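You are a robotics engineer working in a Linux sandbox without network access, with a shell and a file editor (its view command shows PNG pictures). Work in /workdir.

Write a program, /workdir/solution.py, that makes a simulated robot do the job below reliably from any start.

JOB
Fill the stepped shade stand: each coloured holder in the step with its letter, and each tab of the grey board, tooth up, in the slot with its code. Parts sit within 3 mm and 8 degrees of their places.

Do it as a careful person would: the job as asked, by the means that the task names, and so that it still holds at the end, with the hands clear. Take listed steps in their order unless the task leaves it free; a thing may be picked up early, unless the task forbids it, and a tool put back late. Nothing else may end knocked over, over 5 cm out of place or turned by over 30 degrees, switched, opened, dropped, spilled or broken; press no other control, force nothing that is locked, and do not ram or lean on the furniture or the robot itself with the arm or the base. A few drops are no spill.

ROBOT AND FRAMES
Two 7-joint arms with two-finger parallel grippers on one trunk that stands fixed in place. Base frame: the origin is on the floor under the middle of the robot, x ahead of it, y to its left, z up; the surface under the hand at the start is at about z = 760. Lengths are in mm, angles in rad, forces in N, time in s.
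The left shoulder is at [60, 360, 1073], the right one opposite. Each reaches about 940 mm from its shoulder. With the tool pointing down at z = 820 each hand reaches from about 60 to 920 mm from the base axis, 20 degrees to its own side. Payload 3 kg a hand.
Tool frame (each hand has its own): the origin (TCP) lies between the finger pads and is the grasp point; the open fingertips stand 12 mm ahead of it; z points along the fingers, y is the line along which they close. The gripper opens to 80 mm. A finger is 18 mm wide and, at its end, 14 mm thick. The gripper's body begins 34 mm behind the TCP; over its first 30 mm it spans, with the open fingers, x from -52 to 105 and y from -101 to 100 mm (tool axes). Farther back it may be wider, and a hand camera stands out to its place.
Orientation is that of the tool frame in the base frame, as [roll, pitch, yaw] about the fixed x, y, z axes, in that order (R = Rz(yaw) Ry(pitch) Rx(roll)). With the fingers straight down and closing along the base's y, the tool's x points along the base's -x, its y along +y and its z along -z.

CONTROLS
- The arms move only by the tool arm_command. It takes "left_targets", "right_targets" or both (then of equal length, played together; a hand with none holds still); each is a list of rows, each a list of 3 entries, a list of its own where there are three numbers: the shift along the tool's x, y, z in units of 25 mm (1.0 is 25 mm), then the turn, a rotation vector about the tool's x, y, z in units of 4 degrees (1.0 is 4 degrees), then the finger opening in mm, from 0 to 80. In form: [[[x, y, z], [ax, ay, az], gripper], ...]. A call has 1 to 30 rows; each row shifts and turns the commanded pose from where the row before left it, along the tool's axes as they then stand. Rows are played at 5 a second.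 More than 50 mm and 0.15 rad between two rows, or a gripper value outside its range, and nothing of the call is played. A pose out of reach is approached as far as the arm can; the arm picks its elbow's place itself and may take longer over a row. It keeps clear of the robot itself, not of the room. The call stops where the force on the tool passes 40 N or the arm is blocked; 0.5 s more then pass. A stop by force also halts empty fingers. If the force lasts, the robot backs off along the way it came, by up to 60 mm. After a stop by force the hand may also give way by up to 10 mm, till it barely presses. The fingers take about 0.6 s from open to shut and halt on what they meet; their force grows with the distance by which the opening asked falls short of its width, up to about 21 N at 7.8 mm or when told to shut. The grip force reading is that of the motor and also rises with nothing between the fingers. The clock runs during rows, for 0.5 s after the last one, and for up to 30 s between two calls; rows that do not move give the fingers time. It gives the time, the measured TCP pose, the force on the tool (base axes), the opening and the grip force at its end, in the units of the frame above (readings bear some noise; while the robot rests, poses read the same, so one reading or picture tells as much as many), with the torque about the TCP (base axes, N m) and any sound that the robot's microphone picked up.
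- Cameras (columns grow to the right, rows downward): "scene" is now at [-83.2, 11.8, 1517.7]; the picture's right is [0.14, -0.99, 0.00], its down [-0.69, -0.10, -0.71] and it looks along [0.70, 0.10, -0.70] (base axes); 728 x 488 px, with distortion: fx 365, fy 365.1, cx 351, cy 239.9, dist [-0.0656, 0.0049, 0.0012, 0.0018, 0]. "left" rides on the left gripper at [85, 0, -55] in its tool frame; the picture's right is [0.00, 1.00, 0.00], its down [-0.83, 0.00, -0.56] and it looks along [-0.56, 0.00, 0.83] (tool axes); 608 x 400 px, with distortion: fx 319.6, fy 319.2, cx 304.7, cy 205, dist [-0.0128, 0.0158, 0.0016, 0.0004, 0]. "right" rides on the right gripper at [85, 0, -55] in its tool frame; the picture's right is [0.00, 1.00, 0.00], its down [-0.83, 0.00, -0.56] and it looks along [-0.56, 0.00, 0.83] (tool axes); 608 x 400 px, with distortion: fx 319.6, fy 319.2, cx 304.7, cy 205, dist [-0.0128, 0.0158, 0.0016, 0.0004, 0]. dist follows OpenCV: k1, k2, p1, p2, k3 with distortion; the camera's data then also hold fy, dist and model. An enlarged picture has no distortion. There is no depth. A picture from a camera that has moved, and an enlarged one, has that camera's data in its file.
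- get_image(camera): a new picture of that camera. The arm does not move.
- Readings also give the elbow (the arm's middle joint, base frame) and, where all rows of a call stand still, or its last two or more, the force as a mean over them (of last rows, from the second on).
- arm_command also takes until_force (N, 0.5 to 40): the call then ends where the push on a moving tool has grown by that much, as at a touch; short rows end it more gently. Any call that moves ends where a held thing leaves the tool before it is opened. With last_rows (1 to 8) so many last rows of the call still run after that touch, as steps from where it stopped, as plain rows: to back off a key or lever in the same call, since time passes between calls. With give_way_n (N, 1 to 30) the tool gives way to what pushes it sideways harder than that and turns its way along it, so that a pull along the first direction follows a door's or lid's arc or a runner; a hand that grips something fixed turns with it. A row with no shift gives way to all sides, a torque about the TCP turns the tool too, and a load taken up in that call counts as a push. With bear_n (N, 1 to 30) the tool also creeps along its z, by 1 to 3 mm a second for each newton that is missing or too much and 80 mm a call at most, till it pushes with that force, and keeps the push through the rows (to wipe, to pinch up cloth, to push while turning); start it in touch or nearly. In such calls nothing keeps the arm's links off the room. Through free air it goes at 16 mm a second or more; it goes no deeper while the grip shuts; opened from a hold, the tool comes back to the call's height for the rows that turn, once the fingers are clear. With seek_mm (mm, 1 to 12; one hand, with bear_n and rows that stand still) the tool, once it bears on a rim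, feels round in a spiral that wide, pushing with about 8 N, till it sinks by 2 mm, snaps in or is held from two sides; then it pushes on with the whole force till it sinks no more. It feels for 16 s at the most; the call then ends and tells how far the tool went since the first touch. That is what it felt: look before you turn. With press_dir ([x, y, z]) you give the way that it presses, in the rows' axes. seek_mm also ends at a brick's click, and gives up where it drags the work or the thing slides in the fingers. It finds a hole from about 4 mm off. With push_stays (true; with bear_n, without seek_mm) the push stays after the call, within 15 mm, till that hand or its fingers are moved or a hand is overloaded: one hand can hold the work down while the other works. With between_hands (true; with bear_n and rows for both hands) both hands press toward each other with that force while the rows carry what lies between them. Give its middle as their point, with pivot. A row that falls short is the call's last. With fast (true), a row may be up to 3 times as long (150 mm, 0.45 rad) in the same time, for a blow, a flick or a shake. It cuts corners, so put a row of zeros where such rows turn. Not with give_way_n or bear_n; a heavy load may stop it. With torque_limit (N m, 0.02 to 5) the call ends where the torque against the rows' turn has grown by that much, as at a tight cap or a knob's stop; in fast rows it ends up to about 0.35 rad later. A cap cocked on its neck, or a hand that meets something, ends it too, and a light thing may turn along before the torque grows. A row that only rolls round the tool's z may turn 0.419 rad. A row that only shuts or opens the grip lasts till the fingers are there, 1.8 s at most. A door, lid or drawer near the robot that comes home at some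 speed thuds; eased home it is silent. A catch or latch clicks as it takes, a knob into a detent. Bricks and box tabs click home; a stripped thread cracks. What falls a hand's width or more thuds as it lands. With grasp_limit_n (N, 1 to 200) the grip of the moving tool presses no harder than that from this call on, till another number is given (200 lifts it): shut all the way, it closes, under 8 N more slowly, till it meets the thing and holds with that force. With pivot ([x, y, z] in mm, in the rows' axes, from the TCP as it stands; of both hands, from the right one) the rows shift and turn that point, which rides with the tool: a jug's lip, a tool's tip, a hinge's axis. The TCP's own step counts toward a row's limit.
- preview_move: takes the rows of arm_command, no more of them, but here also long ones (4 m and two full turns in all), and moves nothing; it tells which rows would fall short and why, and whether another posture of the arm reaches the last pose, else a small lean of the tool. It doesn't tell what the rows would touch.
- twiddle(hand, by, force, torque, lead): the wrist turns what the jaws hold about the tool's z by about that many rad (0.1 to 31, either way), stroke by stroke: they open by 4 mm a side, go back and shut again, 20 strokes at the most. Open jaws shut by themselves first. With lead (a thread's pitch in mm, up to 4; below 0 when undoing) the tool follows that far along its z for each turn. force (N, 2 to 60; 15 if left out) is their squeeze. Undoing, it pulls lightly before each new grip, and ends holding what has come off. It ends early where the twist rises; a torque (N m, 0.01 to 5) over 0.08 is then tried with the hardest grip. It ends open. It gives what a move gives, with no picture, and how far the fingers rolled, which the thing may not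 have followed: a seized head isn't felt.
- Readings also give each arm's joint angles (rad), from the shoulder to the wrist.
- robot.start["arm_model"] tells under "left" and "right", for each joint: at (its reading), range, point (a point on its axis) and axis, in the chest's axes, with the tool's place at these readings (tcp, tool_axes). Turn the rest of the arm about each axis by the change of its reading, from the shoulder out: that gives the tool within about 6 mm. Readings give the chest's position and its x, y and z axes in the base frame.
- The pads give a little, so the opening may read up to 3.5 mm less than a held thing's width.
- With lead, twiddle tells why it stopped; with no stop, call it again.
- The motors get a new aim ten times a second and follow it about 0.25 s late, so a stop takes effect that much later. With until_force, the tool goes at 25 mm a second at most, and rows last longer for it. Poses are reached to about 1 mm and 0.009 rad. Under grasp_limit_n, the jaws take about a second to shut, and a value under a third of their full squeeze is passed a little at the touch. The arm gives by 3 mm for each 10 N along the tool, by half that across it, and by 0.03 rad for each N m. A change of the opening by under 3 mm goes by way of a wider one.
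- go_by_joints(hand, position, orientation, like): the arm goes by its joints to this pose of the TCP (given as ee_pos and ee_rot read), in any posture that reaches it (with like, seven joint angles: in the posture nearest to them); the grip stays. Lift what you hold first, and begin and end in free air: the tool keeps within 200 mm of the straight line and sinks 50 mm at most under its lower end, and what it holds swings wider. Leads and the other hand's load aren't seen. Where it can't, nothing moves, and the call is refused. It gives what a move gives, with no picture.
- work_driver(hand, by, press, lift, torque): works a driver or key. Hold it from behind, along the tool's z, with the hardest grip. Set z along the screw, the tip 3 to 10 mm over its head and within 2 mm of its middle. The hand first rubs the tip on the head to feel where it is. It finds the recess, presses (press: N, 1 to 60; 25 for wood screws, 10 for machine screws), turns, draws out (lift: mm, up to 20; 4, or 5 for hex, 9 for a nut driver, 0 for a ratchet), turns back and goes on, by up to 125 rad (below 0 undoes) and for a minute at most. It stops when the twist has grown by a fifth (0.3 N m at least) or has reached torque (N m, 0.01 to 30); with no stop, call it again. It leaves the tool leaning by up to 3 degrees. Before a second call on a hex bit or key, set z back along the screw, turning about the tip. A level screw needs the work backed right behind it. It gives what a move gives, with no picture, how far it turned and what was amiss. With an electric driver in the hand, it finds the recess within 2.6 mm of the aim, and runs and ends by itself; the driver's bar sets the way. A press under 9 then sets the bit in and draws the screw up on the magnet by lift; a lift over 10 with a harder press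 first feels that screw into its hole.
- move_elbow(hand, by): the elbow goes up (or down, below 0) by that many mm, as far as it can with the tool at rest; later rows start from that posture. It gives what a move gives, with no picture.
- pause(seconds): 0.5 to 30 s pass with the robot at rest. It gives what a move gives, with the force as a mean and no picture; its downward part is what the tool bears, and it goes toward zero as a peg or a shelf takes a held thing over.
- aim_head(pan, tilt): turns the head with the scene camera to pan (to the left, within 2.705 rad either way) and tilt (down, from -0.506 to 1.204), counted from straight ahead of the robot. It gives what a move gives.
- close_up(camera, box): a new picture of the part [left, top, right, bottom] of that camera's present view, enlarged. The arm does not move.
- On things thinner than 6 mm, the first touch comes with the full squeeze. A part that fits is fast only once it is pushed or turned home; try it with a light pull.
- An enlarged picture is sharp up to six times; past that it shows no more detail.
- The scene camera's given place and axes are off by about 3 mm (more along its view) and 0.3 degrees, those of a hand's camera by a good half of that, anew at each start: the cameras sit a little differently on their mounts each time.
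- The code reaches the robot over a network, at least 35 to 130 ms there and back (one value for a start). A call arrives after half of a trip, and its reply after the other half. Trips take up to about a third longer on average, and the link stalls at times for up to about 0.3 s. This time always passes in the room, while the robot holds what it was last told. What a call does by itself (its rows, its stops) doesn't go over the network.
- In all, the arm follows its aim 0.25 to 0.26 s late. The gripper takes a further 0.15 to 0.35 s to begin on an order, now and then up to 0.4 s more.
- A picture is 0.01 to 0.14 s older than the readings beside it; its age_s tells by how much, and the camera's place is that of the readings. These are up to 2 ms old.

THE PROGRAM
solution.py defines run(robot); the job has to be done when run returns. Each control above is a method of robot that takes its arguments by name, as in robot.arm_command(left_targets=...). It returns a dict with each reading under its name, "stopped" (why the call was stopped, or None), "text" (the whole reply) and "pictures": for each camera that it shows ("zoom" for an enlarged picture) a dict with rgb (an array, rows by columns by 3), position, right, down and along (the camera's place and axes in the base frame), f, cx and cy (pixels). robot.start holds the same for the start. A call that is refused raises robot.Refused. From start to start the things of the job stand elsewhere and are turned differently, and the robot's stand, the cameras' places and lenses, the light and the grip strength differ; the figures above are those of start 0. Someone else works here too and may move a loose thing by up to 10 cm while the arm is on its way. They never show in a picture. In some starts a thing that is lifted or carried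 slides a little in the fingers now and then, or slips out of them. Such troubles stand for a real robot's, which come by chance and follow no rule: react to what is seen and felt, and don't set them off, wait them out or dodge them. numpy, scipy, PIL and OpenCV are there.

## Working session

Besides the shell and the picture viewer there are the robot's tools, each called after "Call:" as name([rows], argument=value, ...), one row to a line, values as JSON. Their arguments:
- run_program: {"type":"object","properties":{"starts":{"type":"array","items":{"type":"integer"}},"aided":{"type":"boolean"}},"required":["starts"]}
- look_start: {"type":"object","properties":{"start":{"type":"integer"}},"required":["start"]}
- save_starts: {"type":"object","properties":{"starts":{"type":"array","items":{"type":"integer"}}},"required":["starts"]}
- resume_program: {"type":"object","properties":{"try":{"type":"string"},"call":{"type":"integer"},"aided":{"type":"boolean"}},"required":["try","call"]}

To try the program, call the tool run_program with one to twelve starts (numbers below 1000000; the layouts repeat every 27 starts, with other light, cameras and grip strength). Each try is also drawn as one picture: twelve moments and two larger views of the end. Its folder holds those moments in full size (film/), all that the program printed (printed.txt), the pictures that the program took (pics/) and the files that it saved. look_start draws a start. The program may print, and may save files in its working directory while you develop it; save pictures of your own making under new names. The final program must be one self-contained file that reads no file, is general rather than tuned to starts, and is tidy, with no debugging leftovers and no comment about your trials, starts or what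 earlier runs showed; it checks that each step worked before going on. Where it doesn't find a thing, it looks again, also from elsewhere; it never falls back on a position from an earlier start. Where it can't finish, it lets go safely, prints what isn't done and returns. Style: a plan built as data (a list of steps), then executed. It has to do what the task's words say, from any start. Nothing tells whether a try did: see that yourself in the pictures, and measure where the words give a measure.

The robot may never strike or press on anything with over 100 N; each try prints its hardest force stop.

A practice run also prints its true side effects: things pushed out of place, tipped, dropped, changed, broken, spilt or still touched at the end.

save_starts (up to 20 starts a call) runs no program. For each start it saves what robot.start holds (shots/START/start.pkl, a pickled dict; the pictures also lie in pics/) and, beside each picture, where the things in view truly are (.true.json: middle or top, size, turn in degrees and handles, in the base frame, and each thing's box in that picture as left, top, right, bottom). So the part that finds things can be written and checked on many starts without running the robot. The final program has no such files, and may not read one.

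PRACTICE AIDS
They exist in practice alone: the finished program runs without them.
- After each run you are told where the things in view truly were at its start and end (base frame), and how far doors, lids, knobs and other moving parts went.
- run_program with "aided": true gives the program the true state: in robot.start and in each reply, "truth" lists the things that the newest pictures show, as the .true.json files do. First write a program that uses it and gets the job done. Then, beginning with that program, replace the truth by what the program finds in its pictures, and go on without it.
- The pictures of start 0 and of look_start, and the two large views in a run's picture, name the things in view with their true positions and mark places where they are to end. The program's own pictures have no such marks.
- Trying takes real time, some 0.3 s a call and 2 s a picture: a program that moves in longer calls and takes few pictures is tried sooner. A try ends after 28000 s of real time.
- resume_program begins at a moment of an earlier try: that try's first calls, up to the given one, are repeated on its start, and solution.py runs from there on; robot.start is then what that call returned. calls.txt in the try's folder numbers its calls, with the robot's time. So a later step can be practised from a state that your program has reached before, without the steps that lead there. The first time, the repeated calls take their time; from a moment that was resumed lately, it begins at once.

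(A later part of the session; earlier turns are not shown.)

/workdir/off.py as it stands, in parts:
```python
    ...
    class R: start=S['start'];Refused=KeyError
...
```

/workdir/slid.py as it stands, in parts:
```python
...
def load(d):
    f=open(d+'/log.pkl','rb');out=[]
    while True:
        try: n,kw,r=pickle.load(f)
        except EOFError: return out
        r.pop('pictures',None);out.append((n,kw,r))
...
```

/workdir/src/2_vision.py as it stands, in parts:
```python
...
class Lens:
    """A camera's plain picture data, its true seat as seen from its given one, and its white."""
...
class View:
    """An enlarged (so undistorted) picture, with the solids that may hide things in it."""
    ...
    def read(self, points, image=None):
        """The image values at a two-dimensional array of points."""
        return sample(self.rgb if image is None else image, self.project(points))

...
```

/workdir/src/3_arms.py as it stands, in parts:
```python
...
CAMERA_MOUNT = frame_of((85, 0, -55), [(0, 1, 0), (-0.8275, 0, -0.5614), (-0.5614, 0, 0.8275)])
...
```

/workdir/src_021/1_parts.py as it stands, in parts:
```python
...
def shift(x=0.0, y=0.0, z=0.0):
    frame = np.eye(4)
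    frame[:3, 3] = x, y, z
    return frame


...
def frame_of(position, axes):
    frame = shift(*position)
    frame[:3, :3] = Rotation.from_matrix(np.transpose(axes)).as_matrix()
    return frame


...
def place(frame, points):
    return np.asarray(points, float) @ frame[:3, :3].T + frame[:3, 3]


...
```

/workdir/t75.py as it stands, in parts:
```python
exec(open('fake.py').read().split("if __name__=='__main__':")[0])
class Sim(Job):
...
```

View /workdir/v/a.png

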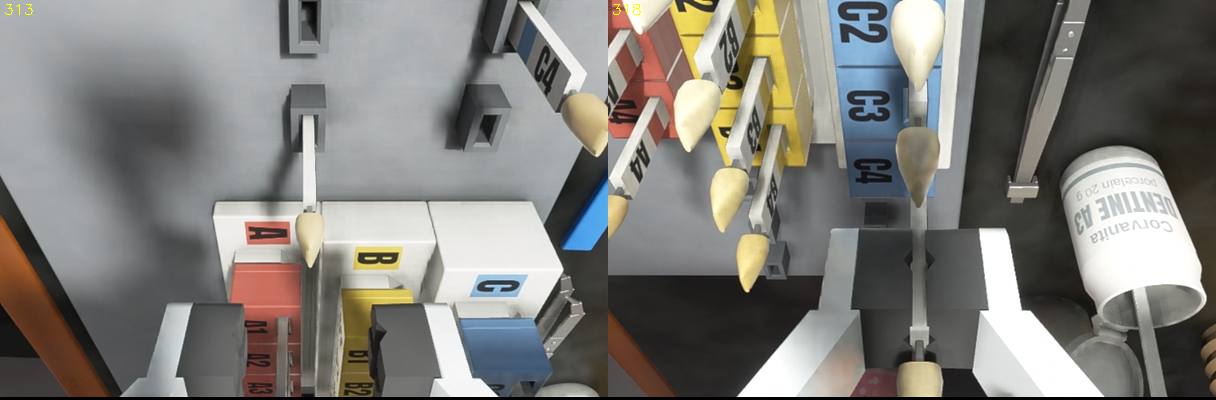

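```bash
cd /workdir; for d in runs/022_* runs/023_*; do echo $d $(grep -c "entered True" $d/notes.txt) $(grep -c "entered False" $d/notes.txt); done; grep -E "^\[(37[5-9]|3[89][0-9]|4[0-4][0-9]) " runs/022_start279/notes.txt | grep -v "watch\|STEP" | cut -c1-170 | head -80
```

```text
runs/022_start272 2 16
runs/022_start273 0 16
runs/022_start278 0 15
runs/022_start279 10 18
runs/022_start282 12 14
runs/022_start287 4 16
runs/022_start289 4 15
runs/022_start306 1 17
runs/023_start280 0 15
runs/023_start281 0 17
runs/023_start284 0 17
runs/023_start285 1 16
runs/023_start290 3 18
runs/023_start291 0 16
runs/023_start293 3 15
runs/023_start294 0 16
[376 t873.4] inspect tab C1 0.89 [-0.27, 0.62, 0.18] [-0.09, 0.3, 0.37]
[376 t873.4] leg tab C3 left [0.0, 0.0, 36.88] [0.0, -0.13, -0.99] 3.0 [6.1, -12.5, 10.0]
[378 t879.4] carrier the board 0.9 [-0.13, 0.09, 0.04] 0.0
[380 t883.4] gripped tab C3 2.7 -0.18 0.77 [0.1, 0.4, 0.3]
[380 t883.4] way up 0 0 0 0
[383 t887.3] held tab C3 2.7 0.97 [0.25, 0.29, 0.1] [0.44, 0.12, -0.56]
[383 t887.3] carrier holder C 0.94 [0.26, -0.14, 0.0] 0.0
[384 t888.7] settled 2.5 [-0.37, 0.35, 0.54]
[385 t890.4] entered True [0.93, 0.72, 12.54] [-1.4, -0.3, 0.2] 2.7
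[388 t892.6] held tab C3 2.7 0.98 [0.01, -0.11, 0.29] [0.25, 0.14, -0.31]
[388 t892.6] carrier holder C 0.92 [0.15, -0.17, 0.01] 0.0
[389 t894.0] settled 2.5 [-0.09, -0.57, -0.08]
[390 t895.5] entered True [0.11, -0.67, 14.22] [0.4, -0.4, 0.8] 2.7
[393 t897.7] held tab C3 2.7 0.97 [0.0, 0.15, 0.07] [0.09, 0.02, -0.21]
[393 t897.7] carrier holder C 0.9 [0.1, 0.09, 0.01] 0.0
[397 t901.9] settled 2.5 [1.3, 0.83, -0.61]
[398 t903.4] entered True [1.82, -0.24, 14.59] [0.1, 0.0, 0.8] 2.7
[401 t905.6] held tab C3 2.7 0.97 [-0.01, 0.12, 0.04] [0.07, 0.02, -0.14]
[401 t905.6] carrier holder C 0.96 [0.01, -0.18, 0.02] 0.0
[402 t907.0] settled 2.5 [-1.93, -0.18, -0.1]
[403 t908.6] entered True [-0.52, -0.65, 14.3] [1.1, 0.2, 0.8] 2.7
[406 t910.8] held tab C3 2.7 0.96 [0.0, 0.1, 0.04] [0.03, 0.01, -0.06]
[406 t910.8] carrier holder C 0.94 [-0.02, 0.15, 0.0] 0.0
[409 t914.1] settled 2.5 [0.25, 1.37, 0.44]
[410 t915.8] entered True [0.55, 1.77, 12.24] [0.1, -0.4, 0.4] 2.7
[413 t918.0] held tab C3 2.7 0.98 [-0.0, -0.0, 0.03] [-0.15, -0.0, -0.02]
[413 t918.0] carrier holder C 0.9 [0.13, -0.13, 0.02] 0.0
[417 t922.4] settled 2.5 [0.5, -2.18, -0.34]
[418 t924.0] entered True [0.9, -2.28, 14.26] [-0.1, -0.7, 0.4] 2.7
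[421 t929.7] carrier the stand 0.76 [-0.53, 0.22, 0.0] 0.4
[421 t929.7] carrier the board 0.71 [-0.38, -0.99, 0.0] 0.08
[423 t941.6] held tab C3 2.7 0.97 [-0.0, 0.15, 0.03] [0.11, 0.01, -0.05]
[423 t941.6] carrier holder C 0.93 [0.44, 0.22, -0.04] -0.01
[424 t942.9] settled 2.5 [-0.14, 0.37, -0.07]
[425 t944.5] entered True [0.46, 1.17, 12.33] [0.5, 1.2, 0.2] 2.7
[428 t946.7] held tab C3 2.7 0.97 [0.0, 0.08, 0.03] [-0.01, 0.0, 0.04]
[428 t946.7] carrier holder C 0.96 [-0.04, 0.2, 0.01] -0.01
[431 t950.2] settled 2.5 [2.67, 0.61, -0.04]
[432 t951.6] entered True [3.47, -0.75, 14.76] [-0.3, 0.1, 0.9] 2.7
[435 t953.8] held tab C3 2.7 0.97 [-0.0, 0.1, 0.05] [-0.02, -0.01, -0.0]
[435 t953.8] carrier holder C 0.94 [0.0, 0.09, 0.01] -0.01
[436 t955.4] settled 2.5 [-2.95, 0.08, -0.1]
[437 t956.9] entered True [-2.72, -0.02, 14.9] [0.1, -0.7, 1.0] 2.7
[440 t959.1] held tab C3 2.7 0.97 [-0.0, 0.38, -0.01] [0.6, -0.01, 0.07]
[440 t959.1] carrier holder C 0.91 [-0.31, -0.12, 0.0] -0.01
[441 t960.5] settled 2.5 [0.3, 4.1, -0.03]
[442 t962.4] entered False [-0.59, 2.75, 3.57] [0.7, -3.7, 1.3] 2.7
[446 t969.9] inspect tab C3 0.91 [-0.31, 0.41, 0.39] [-0.33, 0.17, -0.18]
[446 t969.9] leg tab C4 left [0.0, 0.0, 37.5] [0.0, -0.0, -1.0] 3.0 [6.1, -37.5, 10.0]
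[448 t975.1] carrier the board 0.88 [0.83, 0.52, 0.01] -0.04
```

```bash
cd /workdir; for d in runs/020_* runs/022_* runs/023_*; do grep -E "held tab|entered|settled" $d/notes.txt | awk -v d=${d#runs/} '/held tab/{t=$5} /settled/{s=$5" "$6" "$7} /entered True/{print d, t, $1, "from", s, "to", $5,$6,$7, "F",$8,$9,$10, $11; f=1; next} /entered False/{if(f)print d, t, $1, "from", s, "OK", $5,$6,$7, "F",$8,$9,$10,$11; f=0}'; done | grep -v 022_start279 | cut -c1-150 | head -100
```

```text
020_start166 A2 [212 from [-0.41, 0.0, -0.42] to [1.01, 0.3, 11.68] F [-1.2, -0.1, 0.3] 2.3
020_start166 A2 [217 from [0.52, 0.23, 0.2] OK [-0.47, 0.44, 2.9] F [1.0, 2.9, 1.0] 2.3
020_start168  [117 from [0.16, 0.46, 0.04] to [-0.04, 0.36, 13.74] F [0.2, -0.1, 0.6] 23.9
020_start168  [130 from [0.03, -0.09, -0.42] OK [0.09, -0.29, 4.28] F [-0.2, -0.4, -1.1] 23.7
020_start169  [212 from [0.21, 0.63, -0.13] to [0.93, 0.93, 4.47] F [-0.8, -1.1, -0.1] 23.1
020_start169 A4 [227 from [0.63, -0.12, -0.45] OK [0.33, 0.69, 3.15] F [-0.8, -0.3, 0.6] 8.6
020_start169 C1 [294 from [0.75, 0.18, 0.93] to [0.15, 0.73, 5.43] F [0.5, -0.2, 0.4] 8.7
020_start169 B2 [308 from [-0.01, 0.28, -0.47] OK [-0.21, -0.72, 2.03] F [-0.3, 0.3, 0.2] 8.5
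020_start169 B4 [373 from [1.31, 0.4, 0.4] to [0.97, -1.05, 4.51] F [-0.8, 0.1, 0.8] 2.3
020_start169 C1 [388 from [0.14, 0.63, -0.2] OK [1.26, -0.12, 2.51] F [-2.4, -2.5, 1.3] 2.0
020_start169 C4 [432 from [-0.51, -0.28, 0.19] to [0.99, -0.98, 11.29] F [0.0, 0.3, 0.6] 2.4
020_start169 C4 [439 from [0.53, 0.04, -0.48] to [0.83, 0.34, 10.22] F [0.0, 0.6, 0.3] 2.4
020_start169 C4 [445 from [1.76, 0.21, 0.16] to [1.22, 0.41, 11.26] F [-0.8, -0.4, -0.2] 2.4
020_start169 C4 [452 from [-1.6, -0.36, -0.3] to [-1.5, -0.36, 12.2] F [-0.2, 0.2, 0.7] 2.4
020_start169 C4 [457 from [-0.21, 1.62, 0.07] to [-0.24, 0.22, 12.17] F [0.0, -0.3, 0.2] 2.4
020_start169 C4 [463 from [0.14, -1.2, 0.16] to [0.54, -2.9, 12.36] F [-1.0, 0.3, -0.2] 2.4
020_start169 C4 [471 from [0.05, 0.33, 0.56] to [0.36, 1.06, 12.16] F [0.3, -0.6, 0.3] 2.4
020_start169 C4 [476 from [2.75, 0.3, 0.57] to [2.75, -0.3, 12.57] F [0.3, -1.8, -0.1] 2.4
020_start169 C4 [482 from [-3.0, 0.32, -0.35] to [-2.96, 0.14, 12.73] F [0.1, -0.2, -0.2] 2.4
020_start169 C4 [491 from [-0.25, 4.05, 0.11] OK [0.15, 4.25, 3.41] F [0.9, 0.4, -0.4] 2.4
020_start171  [115 from [0.27, 0.02, 0.18] to [0.76, 0.21, 1.48] F [-0.8, 0.0, 0.6] 23.1
020_start171  [130 from [-0.03, 0.3, 0.59] OK [-0.08, -0.13, 1.61] F [0.6, 0.0, -0.7] 23.5
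020_start178  [259 from [-0.33, -0.27, 0.37] to [0.43, 0.33, 3.67] F [-1.1, 0.4, -0.7] 23.1
020_start178 A4 [277 from [0.35, -0.01, 0.38] to [2.28, -1.07, 14.28] F [-0.2, 0.1, 0.3] 8.5
020_start178 A4 [285 from [0.03, -0.36, 0.32] OK [0.23, 0.04, 3.62] F [0.3, 1.1, -0.1] 8.5
020_start178 A1 [306 from [0.55, -0.24, -0.24] to [1.11, 0.42, 11.66] F [-0.9, 0.8, 0.5] 2.1
020_start178 A1 [311 from [0.34, -0.23, 0.77] to [0.94, -0.43, 13.67] F [0.4, 0.3, 0.2] 2.1
020_start178 A1 [319 from [0.69, 1.01, -0.14] to [2.29, 1.01, 13.46] F [-0.2, -0.4, 0.7] 2.1
020_start178 A1 [325 from [-1.81, -0.4, 0.23] to [-1.98, -0.4, 13.73] F [0.2, 0.5, 1.0] 2.1
020_start178 A1 [333 from [0.5, 2.03, -0.94] to [1.4, 2.13, 11.26] F [-0.7, 0.6, -0.9] 2.1
020_start178 A1 [338 from [-0.15, -1.84, 0.13] to [-0.75, -1.44, 13.23] F [0.2, -0.2, 0.0] 2.1
020_start178 A1 [346 from [-0.29, 0.54, -0.48] OK [0.51, 1.06, 4.02] F [0.5, 2.4, 1.0] 2.1
020_start178 B2 [439 from [0.13, -0.07, -0.26] to [0.43, -0.2, 11.84] F [-0.8, -2.7, 0.2] 2.4
020_start178 B2 [444 from [-0.14, -0.46, 0.66] OK [-0.04, -0.66, 1.56] F [-0.2, -0.1, 0.4] 2.4
020_start180  [117 from [0.26, 0.12, -0.48] to [0.66, 0.72, 4.92] F [0.4, -0.9, 0.3] 23.4
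020_start180  [124 from [-0.38, -0.33, 0.01] to [-0.28, -0.03, 3.71] F [-0.4, -1.1, -0.2] 23.4
020_start180  [153 from [-0.35, -0.13, -0.15] OK [0.52, 1.08, 0.94] F [-0.1, -1.4, -0.6] 23.3
020_start180 B1 [323 from [-0.2, -0.03, -0.08] to [0.9, -0.96, 11.32] F [-0.5, 1.4, 0.0] 2.6
020_start180 B1 [328 from [0.09, -0.25, -0.02] OK [0.25, -0.34, 4.68] F [0.8, 1.8, -0.6] 2.6
020_start180 B4 [361 from [0.08, -0.36, 0.07] to [1.18, -0.26, 12.97] F [1.0, 1.0, -0.1] 2.3
020_start180 B4 [368 from [-0.1, -0.22, 0.65] OK [0.34, 0.27, 1.55] F [-1.6, 3.3, 2.4] 2.3
020_start198 A4 [171 from [-0.09, 0.2, -0.45] to [0.91, 0.36, 12.05] F [-0.6, -1.0, -0.6] 8.6
020_start198 A4 [177 from [-0.23, -0.19, 0.27] OK [-1.44, -0.49, 2.67] F [1.5, -0.1, 0.5] 8.6
020_start198 A2 [225 from [0.15, -0.62, 0.4] to [0.15, -1.12, 11.5] F [0.2, -0.1, -0.3] 2.2
020_start198 A2 [231 from [0.44, -0.22, 0.24] OK [-0.16, -0.22, 4.14] F [0.3, -0.4, 0.2] 2.2
022_start272 A1 [195 from [0.26, -0.14, 0.24] to [0.86, -0.24, 12.34] F [0.4, 0.7, 0.0] 2.6
022_start272 A1 [202 from [0.17, 0.39, -0.02] OK [-0.09, 1.21, 1.89] F [0.0, 0.1, -0.2] 2.6
022_start272 B2 [267 from [-0.52, -0.31, -0.28] to [-0.32, -0.51, 11.72] F [1.2, -0.1, -0.4] 2.4
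022_start272 B2 [273 from [-0.28, 0.15, 0.63] OK [0.47, -0.35, 0.93] F [-2.5, 0.0, 1.4] 2.4
022_start282 A1 [187 from [-0.45, -0.2, -0.22] to [-0.15, 0.48, 12.68] F [0.6, 0.1, 1.2] 2.1
022_start282 A1 [192 from [0.0, 0.14, -0.24] to [0.3, -0.36, 13.76] F [-0.4, -0.1, 1.0] 2.1
022_start282 A1 [197 from [1.15, 0.35, -0.24] to [1.55, 0.65, 12.96] F [0.6, 0.1, -0.1] 2.1
022_start282 A1 [202 from [-1.54, 0.14, -0.0] to [-1.34, -0.96, 13.5] F [0.4, -0.4, -0.6] 2.1
022_start282 A1 [207 from [0.19, 1.56, 0.2] OK [0.09, 2.76, 2.3] F [-0.5, 0.7, 0.5] 2.1
022_start282 C1 [313 from [0.23, -0.2, 0.02] to [0.23, 0.01, 13.82] F [-0.3, -0.1, 1.0] 8.1
022_start282 C1 [320 from [0.1, 0.12, -0.04] to [0.1, 0.22, 13.96] F [0.0, 0.9, 0.6] 8.1
022_start282 C1 [326 from [1.03, 0.07, 0.2] to [1.43, -0.75, 13.8] F [0.0, -0.1, 1.0] 8.1
022_start282 C1 [333 from [-1.2, 0.19, -0.76] to [-1.02, 0.25, 13.86] F [0.0, 0.0, 1.3] 8.1
022_start282 C1 [339 from [0.0, 1.31, -0.22] to [0.1, 1.51, 13.98] F [0.1, 0.4, 0.7] 8.1
022_start282 C1 [345 from [-0.23, -2.19, 0.21] to [-0.33, -1.29, 14.11] F [-0.5, 0.6, 0.0] 8.1
022_start282 C1 [352 from [-0.46, -0.08, 0.2] to [-0.16, -0.08, 14.1] F [-0.6, 0.0, -0.4] 8.1
022_start282 C1 [358 from [3.12, -0.62, 0.3] to [4.08, -0.01, 5.79] F [0.6, 0.4, -0.6] 8.1
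022_start282 C2 [374 from [-0.35, -0.4, -0.12] OK [-0.05, 0.5, 2.48] F [0.0, 0.8, 0.1] 2.3
022_start287 B2 [277 from [0.18, 0.72, -0.84] to [1.28, 0.12, 12.66] F [0.2, 0.6, -0.1] 1.9
022_start287 B2 [282 from [0.07, 0.22, -0.03] to [0.23, 0.09, 12.07] F [-0.2, 0.8, 1.5] 1.9
022_start287 B2 [290 from [1.03, -0.93, -0.25] to [0.83, 0.15, 12.45] F [-0.3, 0.4, -0.2] 1.9
022_start287 B2 [295 from [-1.43, -0.44, -0.02] to [0.02, 0.41, 10.98] F [-0.1, 1.3, -0.3] 1.9
022_start287 B2 [300 from [0.04, 1.84, 0.16] OK [0.14, 1.47, 3.86] F [-0.5, -0.5, 0.1] 1.9
022_start289  [148 from [0.29, -0.2, 0.72] to [0.39, -0.0, 3.82] F [-0.7, -0.3, -0.1] 23.5
022_start289  [165 from [-0.79, -0.42, -0.23] OK [0.46, -0.76, 4.77] F [1.3, 1.9, 1.4] 23.6
022_start289 A4 [186 from [-0.33, 0.1, -0.06] to [0.67, 1.7, 13.44] F [-0.2, -0.2, -0.1] 8.4
022_start289 A4 [193 from [-0.41, -0.35, 0.12] OK [0.7, 0.35, 2.12] F [-1.6, 0.6, 2.0] 8.4
022_start289 B1 [290 from [-0.6, -0.13, -0.35] to [0.6, -0.16, 3.65] F [-1.0, -1.3, -0.1] 2.3
022_start289 B3 [307 from [0.04, -0.12, -0.01] to [0.24, 0.38, 10.69] F [-0.2, -0.7, 0.0] 8.5
022_start289 B3 [313 from [0.33, -0.3, 0.4] OK [-0.29, -0.2, 2.3] F [0.8, -0.5, 0.0] 8.6
022_start306  [198 from [0.39, -0.07, 0.9] to [0.78, 0.32, 3.89] F [0.9, 0.7, -0.6] 23.8
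022_start306 A4 [211 from [0.58, 0.1, 0.15] OK [0.48, -0.2, 3.05] F [0.4, 0.0, 0.3] 8.7
023_start285 A2 [204 from [-0.26, -0.44, 0.24] to [-0.26, -1.44, 14.24] F [-0.5, -0.6, 1.0] 2.2
023_start285 A2 [209 from [-0.05, 0.31, 0.09] OK [0.13, 0.31, 2.49] F [0.1, -0.3, -0.1] 2.2
023_start290  [165 from [0.32, 0.45, -0.25] to [0.17, -0.05, 2.24] F [-0.8, -0.4, 0.7] 23.2
023_start290 A4 [178 from [0.07, -0.29, -0.56] OK [0.37, 0.31, 3.54] F [0.1, -0.1, -0.1] 8.6
023_start290 B1 [299 from [-0.15, 1.14, -0.18] to [0.15, 1.64, 14.22] F [-0.2, -0.9, 0.7] 2.2
023_start290 B1 [306 from [0.23, 0.47, 0.38] OK [0.41, -0.63, 2.88] F [0.7, -0.8, 0.2] 2.2
023_start290 B4 [320 from [0.47, -0.3, -0.12] to [0.37, 1.0, 14.18] F [0.5, 0.9, 0.1] 2.2
023_start290 B4 [328 from [0.15, -0.1, -0.22] OK [0.31, -1.26, 2.38] F [-2.0, -2.0, 0.2] 2.2
023_start293  [144 from [0.24, -0.29, 0.71] to [0.97, 0.41, 1.01] F [-0.4, -0.3, -0.1] 23.1
023_start293  [160 from [0.54, -0.31, 0.02] OK [0.21, 0.69, 2.22] F [0.6, -0.8, -0.4] 23.5
023_start293 C4 [356 from [0.43, -0.41, 0.37] to [0.53, -0.31, 10.67] F [-0.4, -0.2, 0.4] 2.4
023_start293 C4 [362 from [-0.35, -0.2, 0.27] to [0.58, -0.0, 4.17] F [-0.7, -0.2, -0.8] 2.4
```

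```bash
cd /workdir; python3 lg.py runs/022_start279 3 0.85 378 383 388 413 440 446; sed -n 1,330p src/2_vision.py
```

```text
# ---------------------------------------------------------------------------- pictures

class Lens:
    """A camera's plain picture data, its true seat as seen from its given one, and its white."""

    def __init__(self, picture):
        self.size = np.array(picture["rgb"].shape[1::-1])
        self.focal, self.middle = picture["f"], np.array([picture["cx"], picture["cy"]])
        self.seat, self.white = np.eye(4), np.ones(3)

    def box_around(self, camera, points):
        """The part of the camera's view that holds the points, in its own proportions."""
        if points is None:
            return [0, 0, *self.size.tolist()]
        local = place(inv(camera), points)
        pixels = local[:, :2] / np.maximum(local[:, 2:], 10) * self.focal + self.middle
        low, high = np.clip(pixels.min(0), 0, self.size), np.clip(pixels.max(0), 0, self.size)
        half = self.size / 2 * np.clip(((high - low + 8) / self.size).max(), 1 / 6, 1)
        middle = np.clip((low + high) / 2, half, self.size - half)
        return [int(value) for value in np.r_[middle - half, middle + half]]


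def camera_frame(picture):
    return frame_of(picture["position"], [picture[k] for k in ("right", "down", "along")])


def blocked(points, eye, solids):
    """Which points are hidden from the eye by any of the (frame, boxes) solids."""
    hidden = np.zeros(len(points), bool)
    for frame, boxes in solids:
        local = place(inv(frame), points)
        rays = place(inv(frame), eye) - local + 1e-9
        rays /= norm(rays, axis=1, keepdims=True)
        a = (boxes[:, None, 0] + 0.3 - local) / rays
        b = (boxes[:, None, 1] - 0.3 - local) / rays
        hidden |= (np.maximum(a, b).min(2) > np.maximum(np.minimum(a, b).max(2), 0.5)).any(0)
    return hidden


class View:
    """An enlarged (so undistorted) picture, with the solids that may hide things in it."""

    def __init__(self, picture, lens, given, solids=()):
        self.rgb = picture["rgb"].astype(np.float32)
        self.tone = cv2.GaussianBlur(16 * np.sqrt(self.rgb + 12), (0, 0), 0.7)
        self.given, self.lens, self.solids = given, lens, list(solids)
        self.focal, self.middle = picture["f"], np.array([picture["cx"], picture["cy"]])

    @property
    def frame(self):
        return self.given @ self.lens.seat

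    @property
    def eye(self):
        return self.frame[:3, 3]

    def project(self, points):
        local = place(inv(self.frame), points)
        return local[..., :2] / np.maximum(local[..., 2:], 1) * self.focal + self.middle

    def pixels_per_mm(self, point):
        return self.focal / norm(point - self.eye)

    def inside(self, pixels, margin=4):
        size = np.array(self.rgb.shape[1::-1])
        return ((pixels > margin) & (pixels < size - 1 - margin)).all(-1)

    def shows(self, points, solids=()):
        seen = self.inside(self.project(points))
        seen[seen] = ~blocked(points[seen], self.eye, self.solids + list(solids))
        return seen

    def covered(self):
        """Which pixels are taken up by the solids, or nearly so."""
        mask = np.zeros(self.rgb.shape[:2], np.uint8)
        for frame, boxes in self.solids:
            for box in boxes:
                corners = self.project(place(frame, corners_of(box)))
                cv2.fillConvexPoly(mask, cv2.convexHull(np.int32(corners)), 1)
        return cv2.dilate(mask, np.ones((19, 19))) > 0

    def read(self, points, image=None):
        """The image values at a two-dimensional array of points."""
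        return sample(self.rgb if image is None else image, self.project(points))

    def edge_points(self, shape, frame):
        """The shape's visible edge points, their pixels and the edges' directions there."""
        points = place(frame, shape.points)
        pixels = self.project(points)
        along = self.project(points + shape.tangents @ frame[:3, :3].T) - pixels
        length = norm(along, axis=1)
        seen = self.shows(points, [(frame, shape.boxes)])
        seen &= length > 0.25 * self.pixels_per_mm(frame[:3, 3])
        return points[seen], pixels[seen], along[seen] / length[seen, None]


def sample(image, pixels):
    pixels = pixels.astype(np.float32)
    return cv2.remap(image, pixels[..., 0], pixels[..., 1], cv2.INTER_LINEAR,
                     borderMode=cv2.BORDER_REPLICATE)


def disc(radius):
    return cv2.getStructuringElement(cv2.MORPH_ELLIPSE, (2 * radius + 1,) * 2)


def across(along):
    return np.c_[-along[:, 1], along[:, 0]]


# ---------------------------------------------------------------------------- fitting shapes

Fit = namedtuple("Fit", "frame support")
EDGE_CONTRAST = 4.0
AIMING_ERROR = 0.0015


def nearest_edges(view, pixels, along, reach):
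    """How far across each edge point the picture shows an edge (NaN where it shows none)."""
    steps = np.arange(-reach - 1, reach + 1.01, 0.5)
    lines = pixels[:, None] + steps[None, :, None] * across(along)[:, None]
    profile = np.mean([sample(view.tone, lines + k * along[:, None]) for k in range(-2, 3)], 0)
    slope, steps = norm(profile[:, 2:] - profile[:, :-2], axis=2), steps[2:-2]
    before, here, after = slope[:, :-2], slope[:, 1:-1], slope[:, 2:]
    peaks = (here >= after) & (here > before) & (here > EDGE_CONTRAST)
    merit = peaks * np.sqrt(here) * np.exp(-(steps / reach) ** 2)
    best = np.arange(len(pixels)), merit.argmax(1)
    bend = np.minimum((before - 2 * here + after)[best], -1e-6)
    return np.where(peaks[best], steps[best[1]] + 0.25 * (before - after)[best] / bend, np.nan)


def fit_shape(shape, frame, views, doubt, reaches=(2.0, 1.2, 0.8)):
    """Moves the shape onto the edges in the views; support is the share of edges then found.

    doubt says how far it may move: mm along and degrees about its own axes. reaches are the
    search distances of the rounds, in mm.
    """
    doubt = np.r_[doubt[:3], np.radians(doubt[3:])]
    moved = np.zeros(6)
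    for reach in np.repeat(reaches, 2):
        normal, pull = np.diag(doubt ** -2.0), -moved / doubt ** 2
        hits = []
        for view in views:
            points, pixels, along = view.edge_points(shape, frame)
            if len(points) < 4:
                continue
            scale = view.pixels_per_mm(place(frame, shape.centre))
            window = max(2.0, reach * scale)
            miss = nearest_edges(view, pixels, along, window)
            hits.append(abs(miss) < max(1.0, 0.45 * scale))
            found = ~np.isnan(miss)
            points, miss, normals = points[found], miss[found], across(along[found])
            local = place(inv(view.frame), points)
            in_camera = np.c_[normals, -(normals * local[:, :2]).sum(1) / local[:, 2]]
            in_part = (in_camera * view.focal / local[:, 2:]) @ view.frame[:3, :3].T @ frame[:3, :3]
            rows = np.c_[in_part, np.cross(place(inv(frame), points) - shape.centre, in_part)]
            weight = 1 / (1 + (3 * miss / window) ** 2) ** 2 / max(1.0, len(points) / 60)
            normal += rows.T @ (rows * weight[:, None])
            pull += rows.T @ (miss * weight)
        if not hits:
            return Fit(frame, 0.0)
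        step = np.linalg.solve(normal, pull)
        moved += step
        frame = frame @ about(shape.centre, motion_of(step))
    return Fit(frame, np.concatenate(hits).mean())


def search_shape(shape, frame, view, motions, doubt, blur=0.8, tries=4):
    """Tries the frame moved by each of the motions, and fits the shape from the best few."""
    points, _, along = view.edge_points(shape, frame)
    if len(points) < 4:
        return Fit(frame, 0.0)
    every = max(1, len(points) // 200)
    points, (x, y) = points[::every], along[::every].T
    sigma = max(0.8, round(2 * blur * view.pixels_per_mm(place(frame, shape.centre))) / 2)
    merit = []
    for batch in batches(motions, 500):
        pixels = view.project(place_all(batch, points))
        xx, xy, yy = np.moveaxis(sample(edge_field(view, sigma), pixels), -1, 0)
        merit.append((((xx - yy) * (y * y - x * x) - 4 * xy * x * y) * view.inside(pixels)).sum(1))
    merit, fits = np.concatenate(merit), []
    marks = view.project(place_all(motions, points[::max(1, len(points) // 12)]))
    for _ in range(tries):
        best = merit.argmax()
        fits.append(fit_shape(shape, motions[best] @ frame, [view], doubt, blur * np.array((2.2, 1.4, 0.9))))
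        merit[norm(marks - marks[best], axis=2).mean(1) < 2 * sigma] = -np.inf
    return max(fits, key=lambda fit: fit.support)


@functools.lru_cache(maxsize=2)
def edge_field(view, sigma):
    """The blurred directions of a picture's edges, with weak and strong ones counting alike."""
    dx, dy = (cv2.Sobel(view.tone, cv2.CV_32F, *order) / 8 for order in ((1, 0), (0, 1)))
    field = np.dstack([(dx * dx).sum(2), (dx * dy).sum(2), (dy * dy).sum(2)])
    field /= (field[..., 0] + field[..., 2] + (1.5 * EDGE_CONTRAST) ** 2)[..., None]
    return cv2.GaussianBlur(field, (0, 0), sigma)


def desk_motions(centre, slides, yaws=(0,), lifts=(0,)):
    """All combinations of shifts along the desk, turns about the centre, and lifts."""
    turns = [about(centre, turn("z", yaw)) for yaw in yaws]
    shifts = [shift(*xyz) for xyz in itertools.product(slides, slides, lifts)]
    return (np.array(shifts)[:, None] @ np.array(turns)[None]).reshape(-1, 4, 4)


# ---------------------------------------------------------------------------- colour and print

HUES = {"A": 5.0, "B": 52.0, "C": 208.0}


def colourfulness(rgb, white, letter):
    """How much each pixel looks like the colour that goes with a letter, from 0 to 1."""
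    hue, saturation, value = np.moveaxis(
        cv2.cvtColor((rgb / white * white.mean()).astype(np.float32), cv2.COLOR_RGB2HSV), -1, 0)
    off = abs((hue - HUES[letter] + 180) % 360 - 180)
    width, palest, deepest = {"A": (13, 0.3, 0.8), "B": (14, 0.1, 1.1), "C": (18, 0.14, 0.7)}[letter]
    return (np.clip((width - off) / 5, 0, 1) * np.clip((saturation - palest) / 0.1, 0, 1)
            * np.clip((deepest - saturation) / 0.1 + 0.5, 0, 1) * np.clip(value / 15 - 1.5, 0, 1))


def colour_letter_costs(colour, white):
    """How far a colour's hue lies from that of each letter, in degrees."""
    hue = cv2.cvtColor(np.float32([[colour / white]]), cv2.COLOR_RGB2HSV)[0, 0, 0]
    return np.array([abs((hue - HUES[letter] + 180) % 360 - 180) for letter in LETTERS])


def likeness(a, b):
    a, b = a - a.mean(), b - b.mean()
    return float((a * b).sum() / (norm(a) * norm(b) + 1e-6))


def facing(view, frame, face):
    """The cosine of the angle at which the camera sees a face."""
    ray = view.eye - place(frame, face.middle)
    return frame[:3, :3] @ np.cross(face.right, face.up) @ ray / norm(ray)


def print_match(letter, frame, view):
    """How well the holder's print, and its blank faces, agree with the view; 1 is best."""
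    total = weights = 0.0
    for face, ink in HOLDER_FACES[letter]:
        weight = facing(view, frame, face)
        points = place(frame, face_points(face))
        seen = view.shows(points[::2, ::2].reshape(-1, 3)) if weight > 0.25 else np.zeros(1)
        if seen.mean() < 0.2:
            continue
        blur = PRINT_SCALE * max(0.4, 0.8 / view.pixels_per_mm(frame[:3, 3]))
        shade, ink = (
            (cv2.GaussianBlur(image, (0, 0), blur) - cv2.GaussianBlur(image, (0, 0), 20))[::2, ::2]
            .ravel()[seen] for image in (np.log(view.read(points).mean(2) + 8), ink))
        match = likeness(-shade, ink) if ink.any() else 0.7 - min(1.2, shade.std() / 0.12)
        total += match * weight * seen.sum()
        weights += weight * seen.sum()
    return total / weights if weights else 0.4


def code_matches(frame, view):
    """How well a tab's print and colour band agree with each of the codes."""
    side = 1 if facing(view, frame, tab_face(1, TAB_CODE_Z, 15)) > 0 else -1
    wide = tab_face(side, TAB_CODE_Z, 17)._replace(height=13)
    dark = -view.read(place(frame, face_points(wide))).mean(2)
    band = tab_face(side, np.mean(TAB_BAND), 4)._replace(height=6)
    colour = np.median(view.read(place(frame, face_points(band))).reshape(-1, 3), 0)
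    hue_cost = dict(zip(LETTERS, np.minimum(colour_letter_costs(colour, view.lens.white) / 100, 0.3)))
    return np.array([
        cv2.matchTemplate(dark, cv2.GaussianBlur(TAB_INK[code], (0, 0), 1.2),
                          cv2.TM_CCOEFF_NORMED).max() - hue_cost[code[0]] for code in CODES])


# ---------------------------------------------------------------------------- searching the desk

class Chart:
    """A grid over the desk, onto which pictures are laid flat."""

    def __init__(self, middle, half_x, half_y, step):
        self.step = step
        self.xy = np.stack(np.meshgrid(middle[0] + spread(half_x, step),
                                       middle[1] + spread(half_y, step), indexing="ij"), -1)

    def at(self, z):
        return np.dstack([self.xy, np.full(self.xy.shape[:2], z)])

    def cells(self, points):
        return np.rint((points[..., :2] - self.xy[0, 0]) / self.step).astype(np.int32)

    def value(self, image, points, outside):
        """The image's values under the points."""
        i, j = np.moveaxis(self.cells(points), -1, 0)
        within = (i >= 0) & (j >= 0) & (i < image.shape[0]) & (j < image.shape[1])
        return np.where(within, image[i * within, j * within], outside)

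    def oblong(self, yaw, half, size, offset=0.0):
        """A turned rectangle, drawn on a small square of the grid."""
        x, y = np.meshgrid(*[spread(size, self.step)] * 2, indexing="ij")
        c, s = np.cos(np.radians(yaw)), np.sin(np.radians(yaw))
        return np.float32((abs(c * x + s * y - offset) <= half[0]) & (abs(c * y - s * x) <= half[1]))

    def peaks(self, merits, yaws, count, apart):
        """The best (merit, x, y, yaw) of one merit image per yaw, no two close together."""
        best, which = np.max(merits, 0), np.argmax(merits, 0)
        found = []
        for _ in range(count):
            cell = np.unravel_index(best.argmax(), best.shape)
            found.append((best[cell], *self.xy[cell], yaws[which[cell]]))
            best[norm(self.xy - self.xy[cell], axis=2) < apart] = -np.inf
        return found


def mean_under(image, mask):
    return cv2.filter2D(image, -1, mask / mask.sum())


BOARD_GUESSES = 3


def guess_board(view):
    """Likely frames of the board: a grey oblong on the dark desk, with a white one on it."""
    chart = Chart((700, 0), 420, 640, 5.0)
    light = view.read(chart.at(DESK_Z + 14), cv2.GaussianBlur(np.log(view.rgb.min(2) + 25), (0, 0), 1))
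    yaws = spread(45, 3)
    merits = []
    for yaw in yaws:
        window = chart.oblong(yaw, np.add(BOARD_HALF, 28), 270)
        pattern = chart.oblong(yaw, BOARD_HALF, 270) + chart.oblong(yaw, (62, 68), 270, STEPS[1][0])
        pattern = (pattern - pattern.sum() / window.sum()) * window
        variance = mean_under(light ** 2, window) - mean_under(light, window) ** 2
        merits.append(cv2.filter2D(light, -1, pattern / norm(pattern))
                      / np.sqrt(window.sum() * (np.maximum(variance, 0) + 0.05)))
    return [shift(x, y, DESK_Z + BOARD_THICKNESS) @ turn("z", yaw)
            for _, x, y, yaw in chart.peaks(merits, yaws, BOARD_GUESSES, 80)]
```

View /workdir/v/a.png

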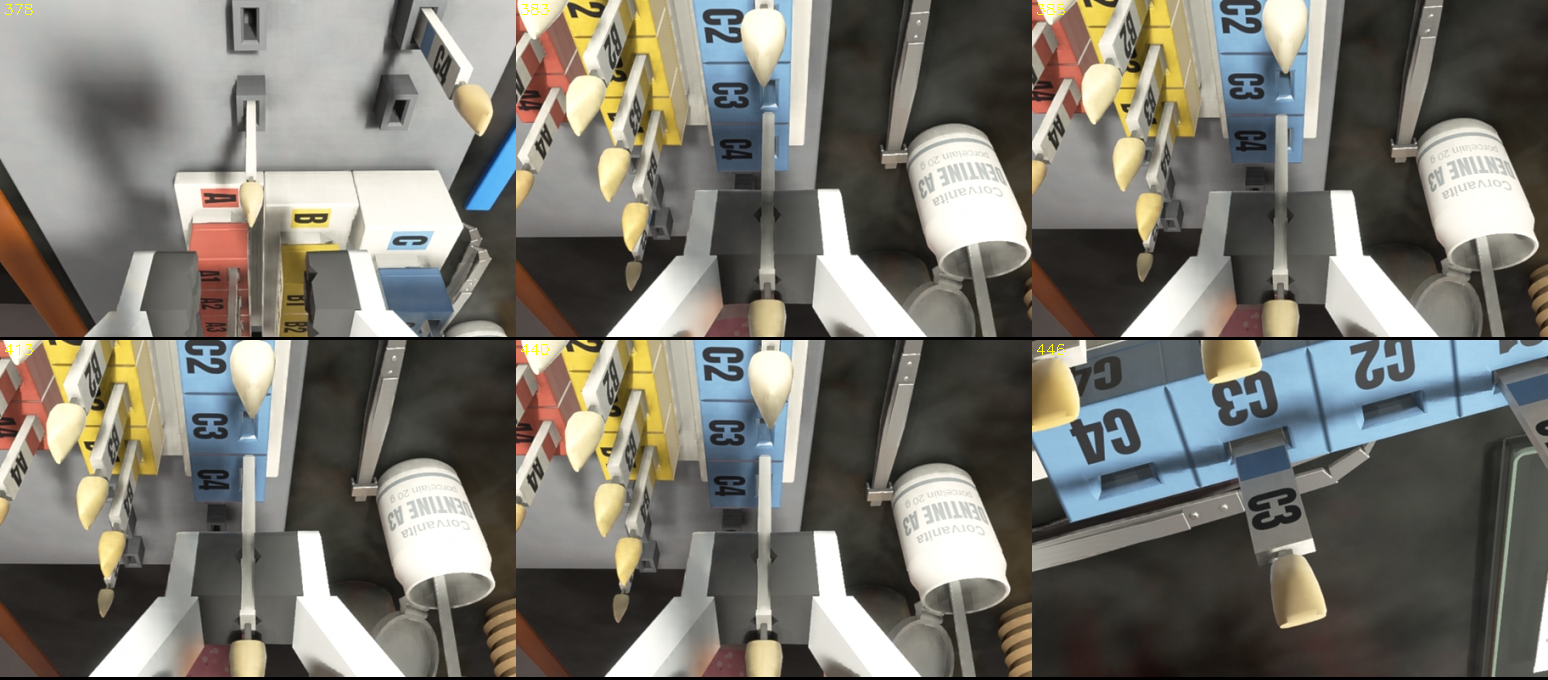

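```bash
cd /workdir; cat off.py | head -40; cat > t77.py <<'E'
exec(open('off.py').read())
import re,ast
def pose(r,s):
    P=shift(*r[s+'_ee_pos']);P[:3,:3]=Rotation.from_euler('xyz',r[s+'_ee_rot']).as_matrix();return P
def cases(d):
    L=lg.load(d);out=[]
    for line in open(d+'/notes.txt'):
        m=re.match(r'\[(\d+) t\S+\] (.*)',line)
        if not m: continue
        i,t=int(m[1]),m[2]
        V=[np.array(ast.literal_eval(x)) for x in re.findall(r'\[.*?\]',t)] if t.split()[0] in('leg','held','entered','gripped') else None
        if t.startswith('leg tab'): w=t.split();side=w[3];gp,gz=V[0],V[1];width=float(t.split(']')[2].split()[0]);k=0
        if t.startswith('gripped tab'): gx,gzz=map(float,t.split()[4:6])
        if t.startswith('held tab'):
            P=pose(L[i-1][2],side);pic=L[i][2]['pictures']['zoom']
            out.append(dict(d=d,i=i,code=t.split()[2],side=side,P=P,pic=pic,gp=gp,gz=gz,width=width,gx=gx,gzz=gzz,k=k,res=None,lens=Lens(L[0][2]['pictures'][side]),fit=V[:2]));k+=1
        if t.startswith('entered') and out and out[-1]['res'] is None and i-out[-1]['i']<8: out[-1]['res']=(t.split()[1]=='True',V[0],V[1])
    return out
def nominal(c):
    P=c['P'];R=P[:3,:3]
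    # ideal tool rotation in tab frame
    z=c['gz']/norm(c['gz']);y=np.round(R[:,1]);x=np.cross(y,z)
    G=frame_of(c['gp'],[x,y,z])@shift(c['gx'],0,c['gzz'])
    return P@inv(G),G
if __name__=='__main__':
    rows=[]
    for d in sys.argv[1:]:
        strips=[]
        for c in cases(d):
            if c['width']>5: continue
            F,G=nominal(c);v=View(c['pic'],c['lens'],c['P']@CAMERA_MOUNT)
            s=np.sign(place(inv(F),v.eye)[1])
            zz=np.arange(-8,62,1/7);xx=np.arange(-3.5,3.5,1/7)
            pts=np.dstack([np.tile(xx,(len(zz),1)),np.full((len(zz),len(xx)),4.8*s),np.tile(zz[:,None],(1,len(xx)))])
            im=np.ascontiguousarray(v.read(place(F,pts)))
            for z in(0,42): im[int((z+8)*7),:8]=(255,0,0);im[int((z+8)*7),-8:]=(255,0,0)
            top=np.zeros((62,im.shape[1],3),np.uint8)
            r=c['res']
            for j,t in enumerate([c['code']+('+' if s>0 else '-'),str(c['i'])]+(['%.1f'%r[1][1],'%.1f'%r[1][2]] if r else [])): cv2.putText(top,t,(1,13+15*j),0,.42,(255,255,0),1)
            strips.append(np.vstack([top,im]).astype(np.uint8));strips.append(strips[-1][:,:3]*0)
        rows.append(np.hstack(strips))
    W=max(r.shape[1] for r in rows)
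    cv2.imwrite('v/a.png',np.vstack([np.pad(r,((0,0),(0,W-r.shape[1]),(0,0))) for r in rows])[:,:,::-1])
E
python3 t77.py runs/022_start279 runs/020_start169
```

```text
import pickle,json,time,glob,lg,sys
exec(''.join(open(p).read() for p in sorted(glob.glob('src/[0-9]*.py'))))
def note(*a): pass
np.set_printoptions(suppress=True,precision=2,linewidth=170)
def views_of(d):
    L=lg.load(d);st=L[0][2]
    lens={k:Lens(st['pictures'][k]) for k in ('scene','left','right')}
    V={k:[] for k in lens};last=st;A={}
    for i,(n,kw,r) in enumerate(L):
        if 'left_ee_pos' in r: last=r
        if n=='close_up' and 'pictures' in r:
            k=kw['camera'];sol=[];P=None
            if k!='scene':
                P=shift(*last[k+'_ee_pos']);P[:3,:3]=Rotation.from_euler('xyz',last[k+'_ee_rot']).as_matrix();sol=[(P,gripper_boxes(last[k+'_gripper_width'])[len(HAND_BOXES):])]
            v=View(r['pictures']['zoom'],lens[k],camera_frame(r['pictures']['zoom']) if P is None else P@CAMERA_MOUNT,sol);v.tool=P;v.call=i;v.truth=r.get('truth');V[k].append(v);A[i]=v
    V['all']=A
    return st,lens,V
def true_board(st):
    tabs=np.array([t['centre'] for t in st['truth'] if t['name']=='sample tab']);c=(tabs.min(0)+tabs.max(0))/2-[34,0,28]
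    return shift(c[0],c[1],766)
def overlay(v,*pairs,k=2):
    im=cv2.resize(v.rgb,None,fx=k,fy=k,interpolation=cv2.INTER_CUBIC).clip(0,255).astype(np.uint8)
    for (shape,frame),col in zip(pairs,[(0,255,0),(255,0,255),(0,255,255)]*9):
        _,px,_=v.edge_points(shape,frame)
        for p in px: cv2.circle(im,tuple(int(round(x)) for x in (p+.5)*k-.5),1,col,-1)
    return im
def view_from(d):
    L=Lens(dict(rgb=d['rgb'],f=d['f'],cx=d['c'][0],cy=d['c'][1]));L.seat=d['seat'];L.white=d['white']
    return View(dict(rgb=d['rgb'],f=d['f'],cx=d['c'][0],cy=d['c'][1]),L,d['given'],d['solids'])
def restore(name):
    S=pickle.load(open(f'exp/snap_{name}.pkl','rb'))
    class R: start=S['start'];Refused=KeyError
    j=Job(R());j.board.frame,j.stand.frame=S['board'],S['stand'];j.chart=Chart(S['mid'],400,620,1.0)
    class V: pass
    for f,c in S['scans']: v=V();v.frame=f;j.scans.append((v,c))
    j.draw_map()
    for a in j.arms: a.lens.seat,a.lens.white=S['lens'][a.side]
    for l,h in j.holders.items(): j.homes[h]=Berth(j.stand,S['steps'][l],6.)
    for p in j.parts:
        p.frame,b=S['parts'][p.name];p.berth=None if b is None else j.homes[p] if b=='home' else j.sockets[b]
```

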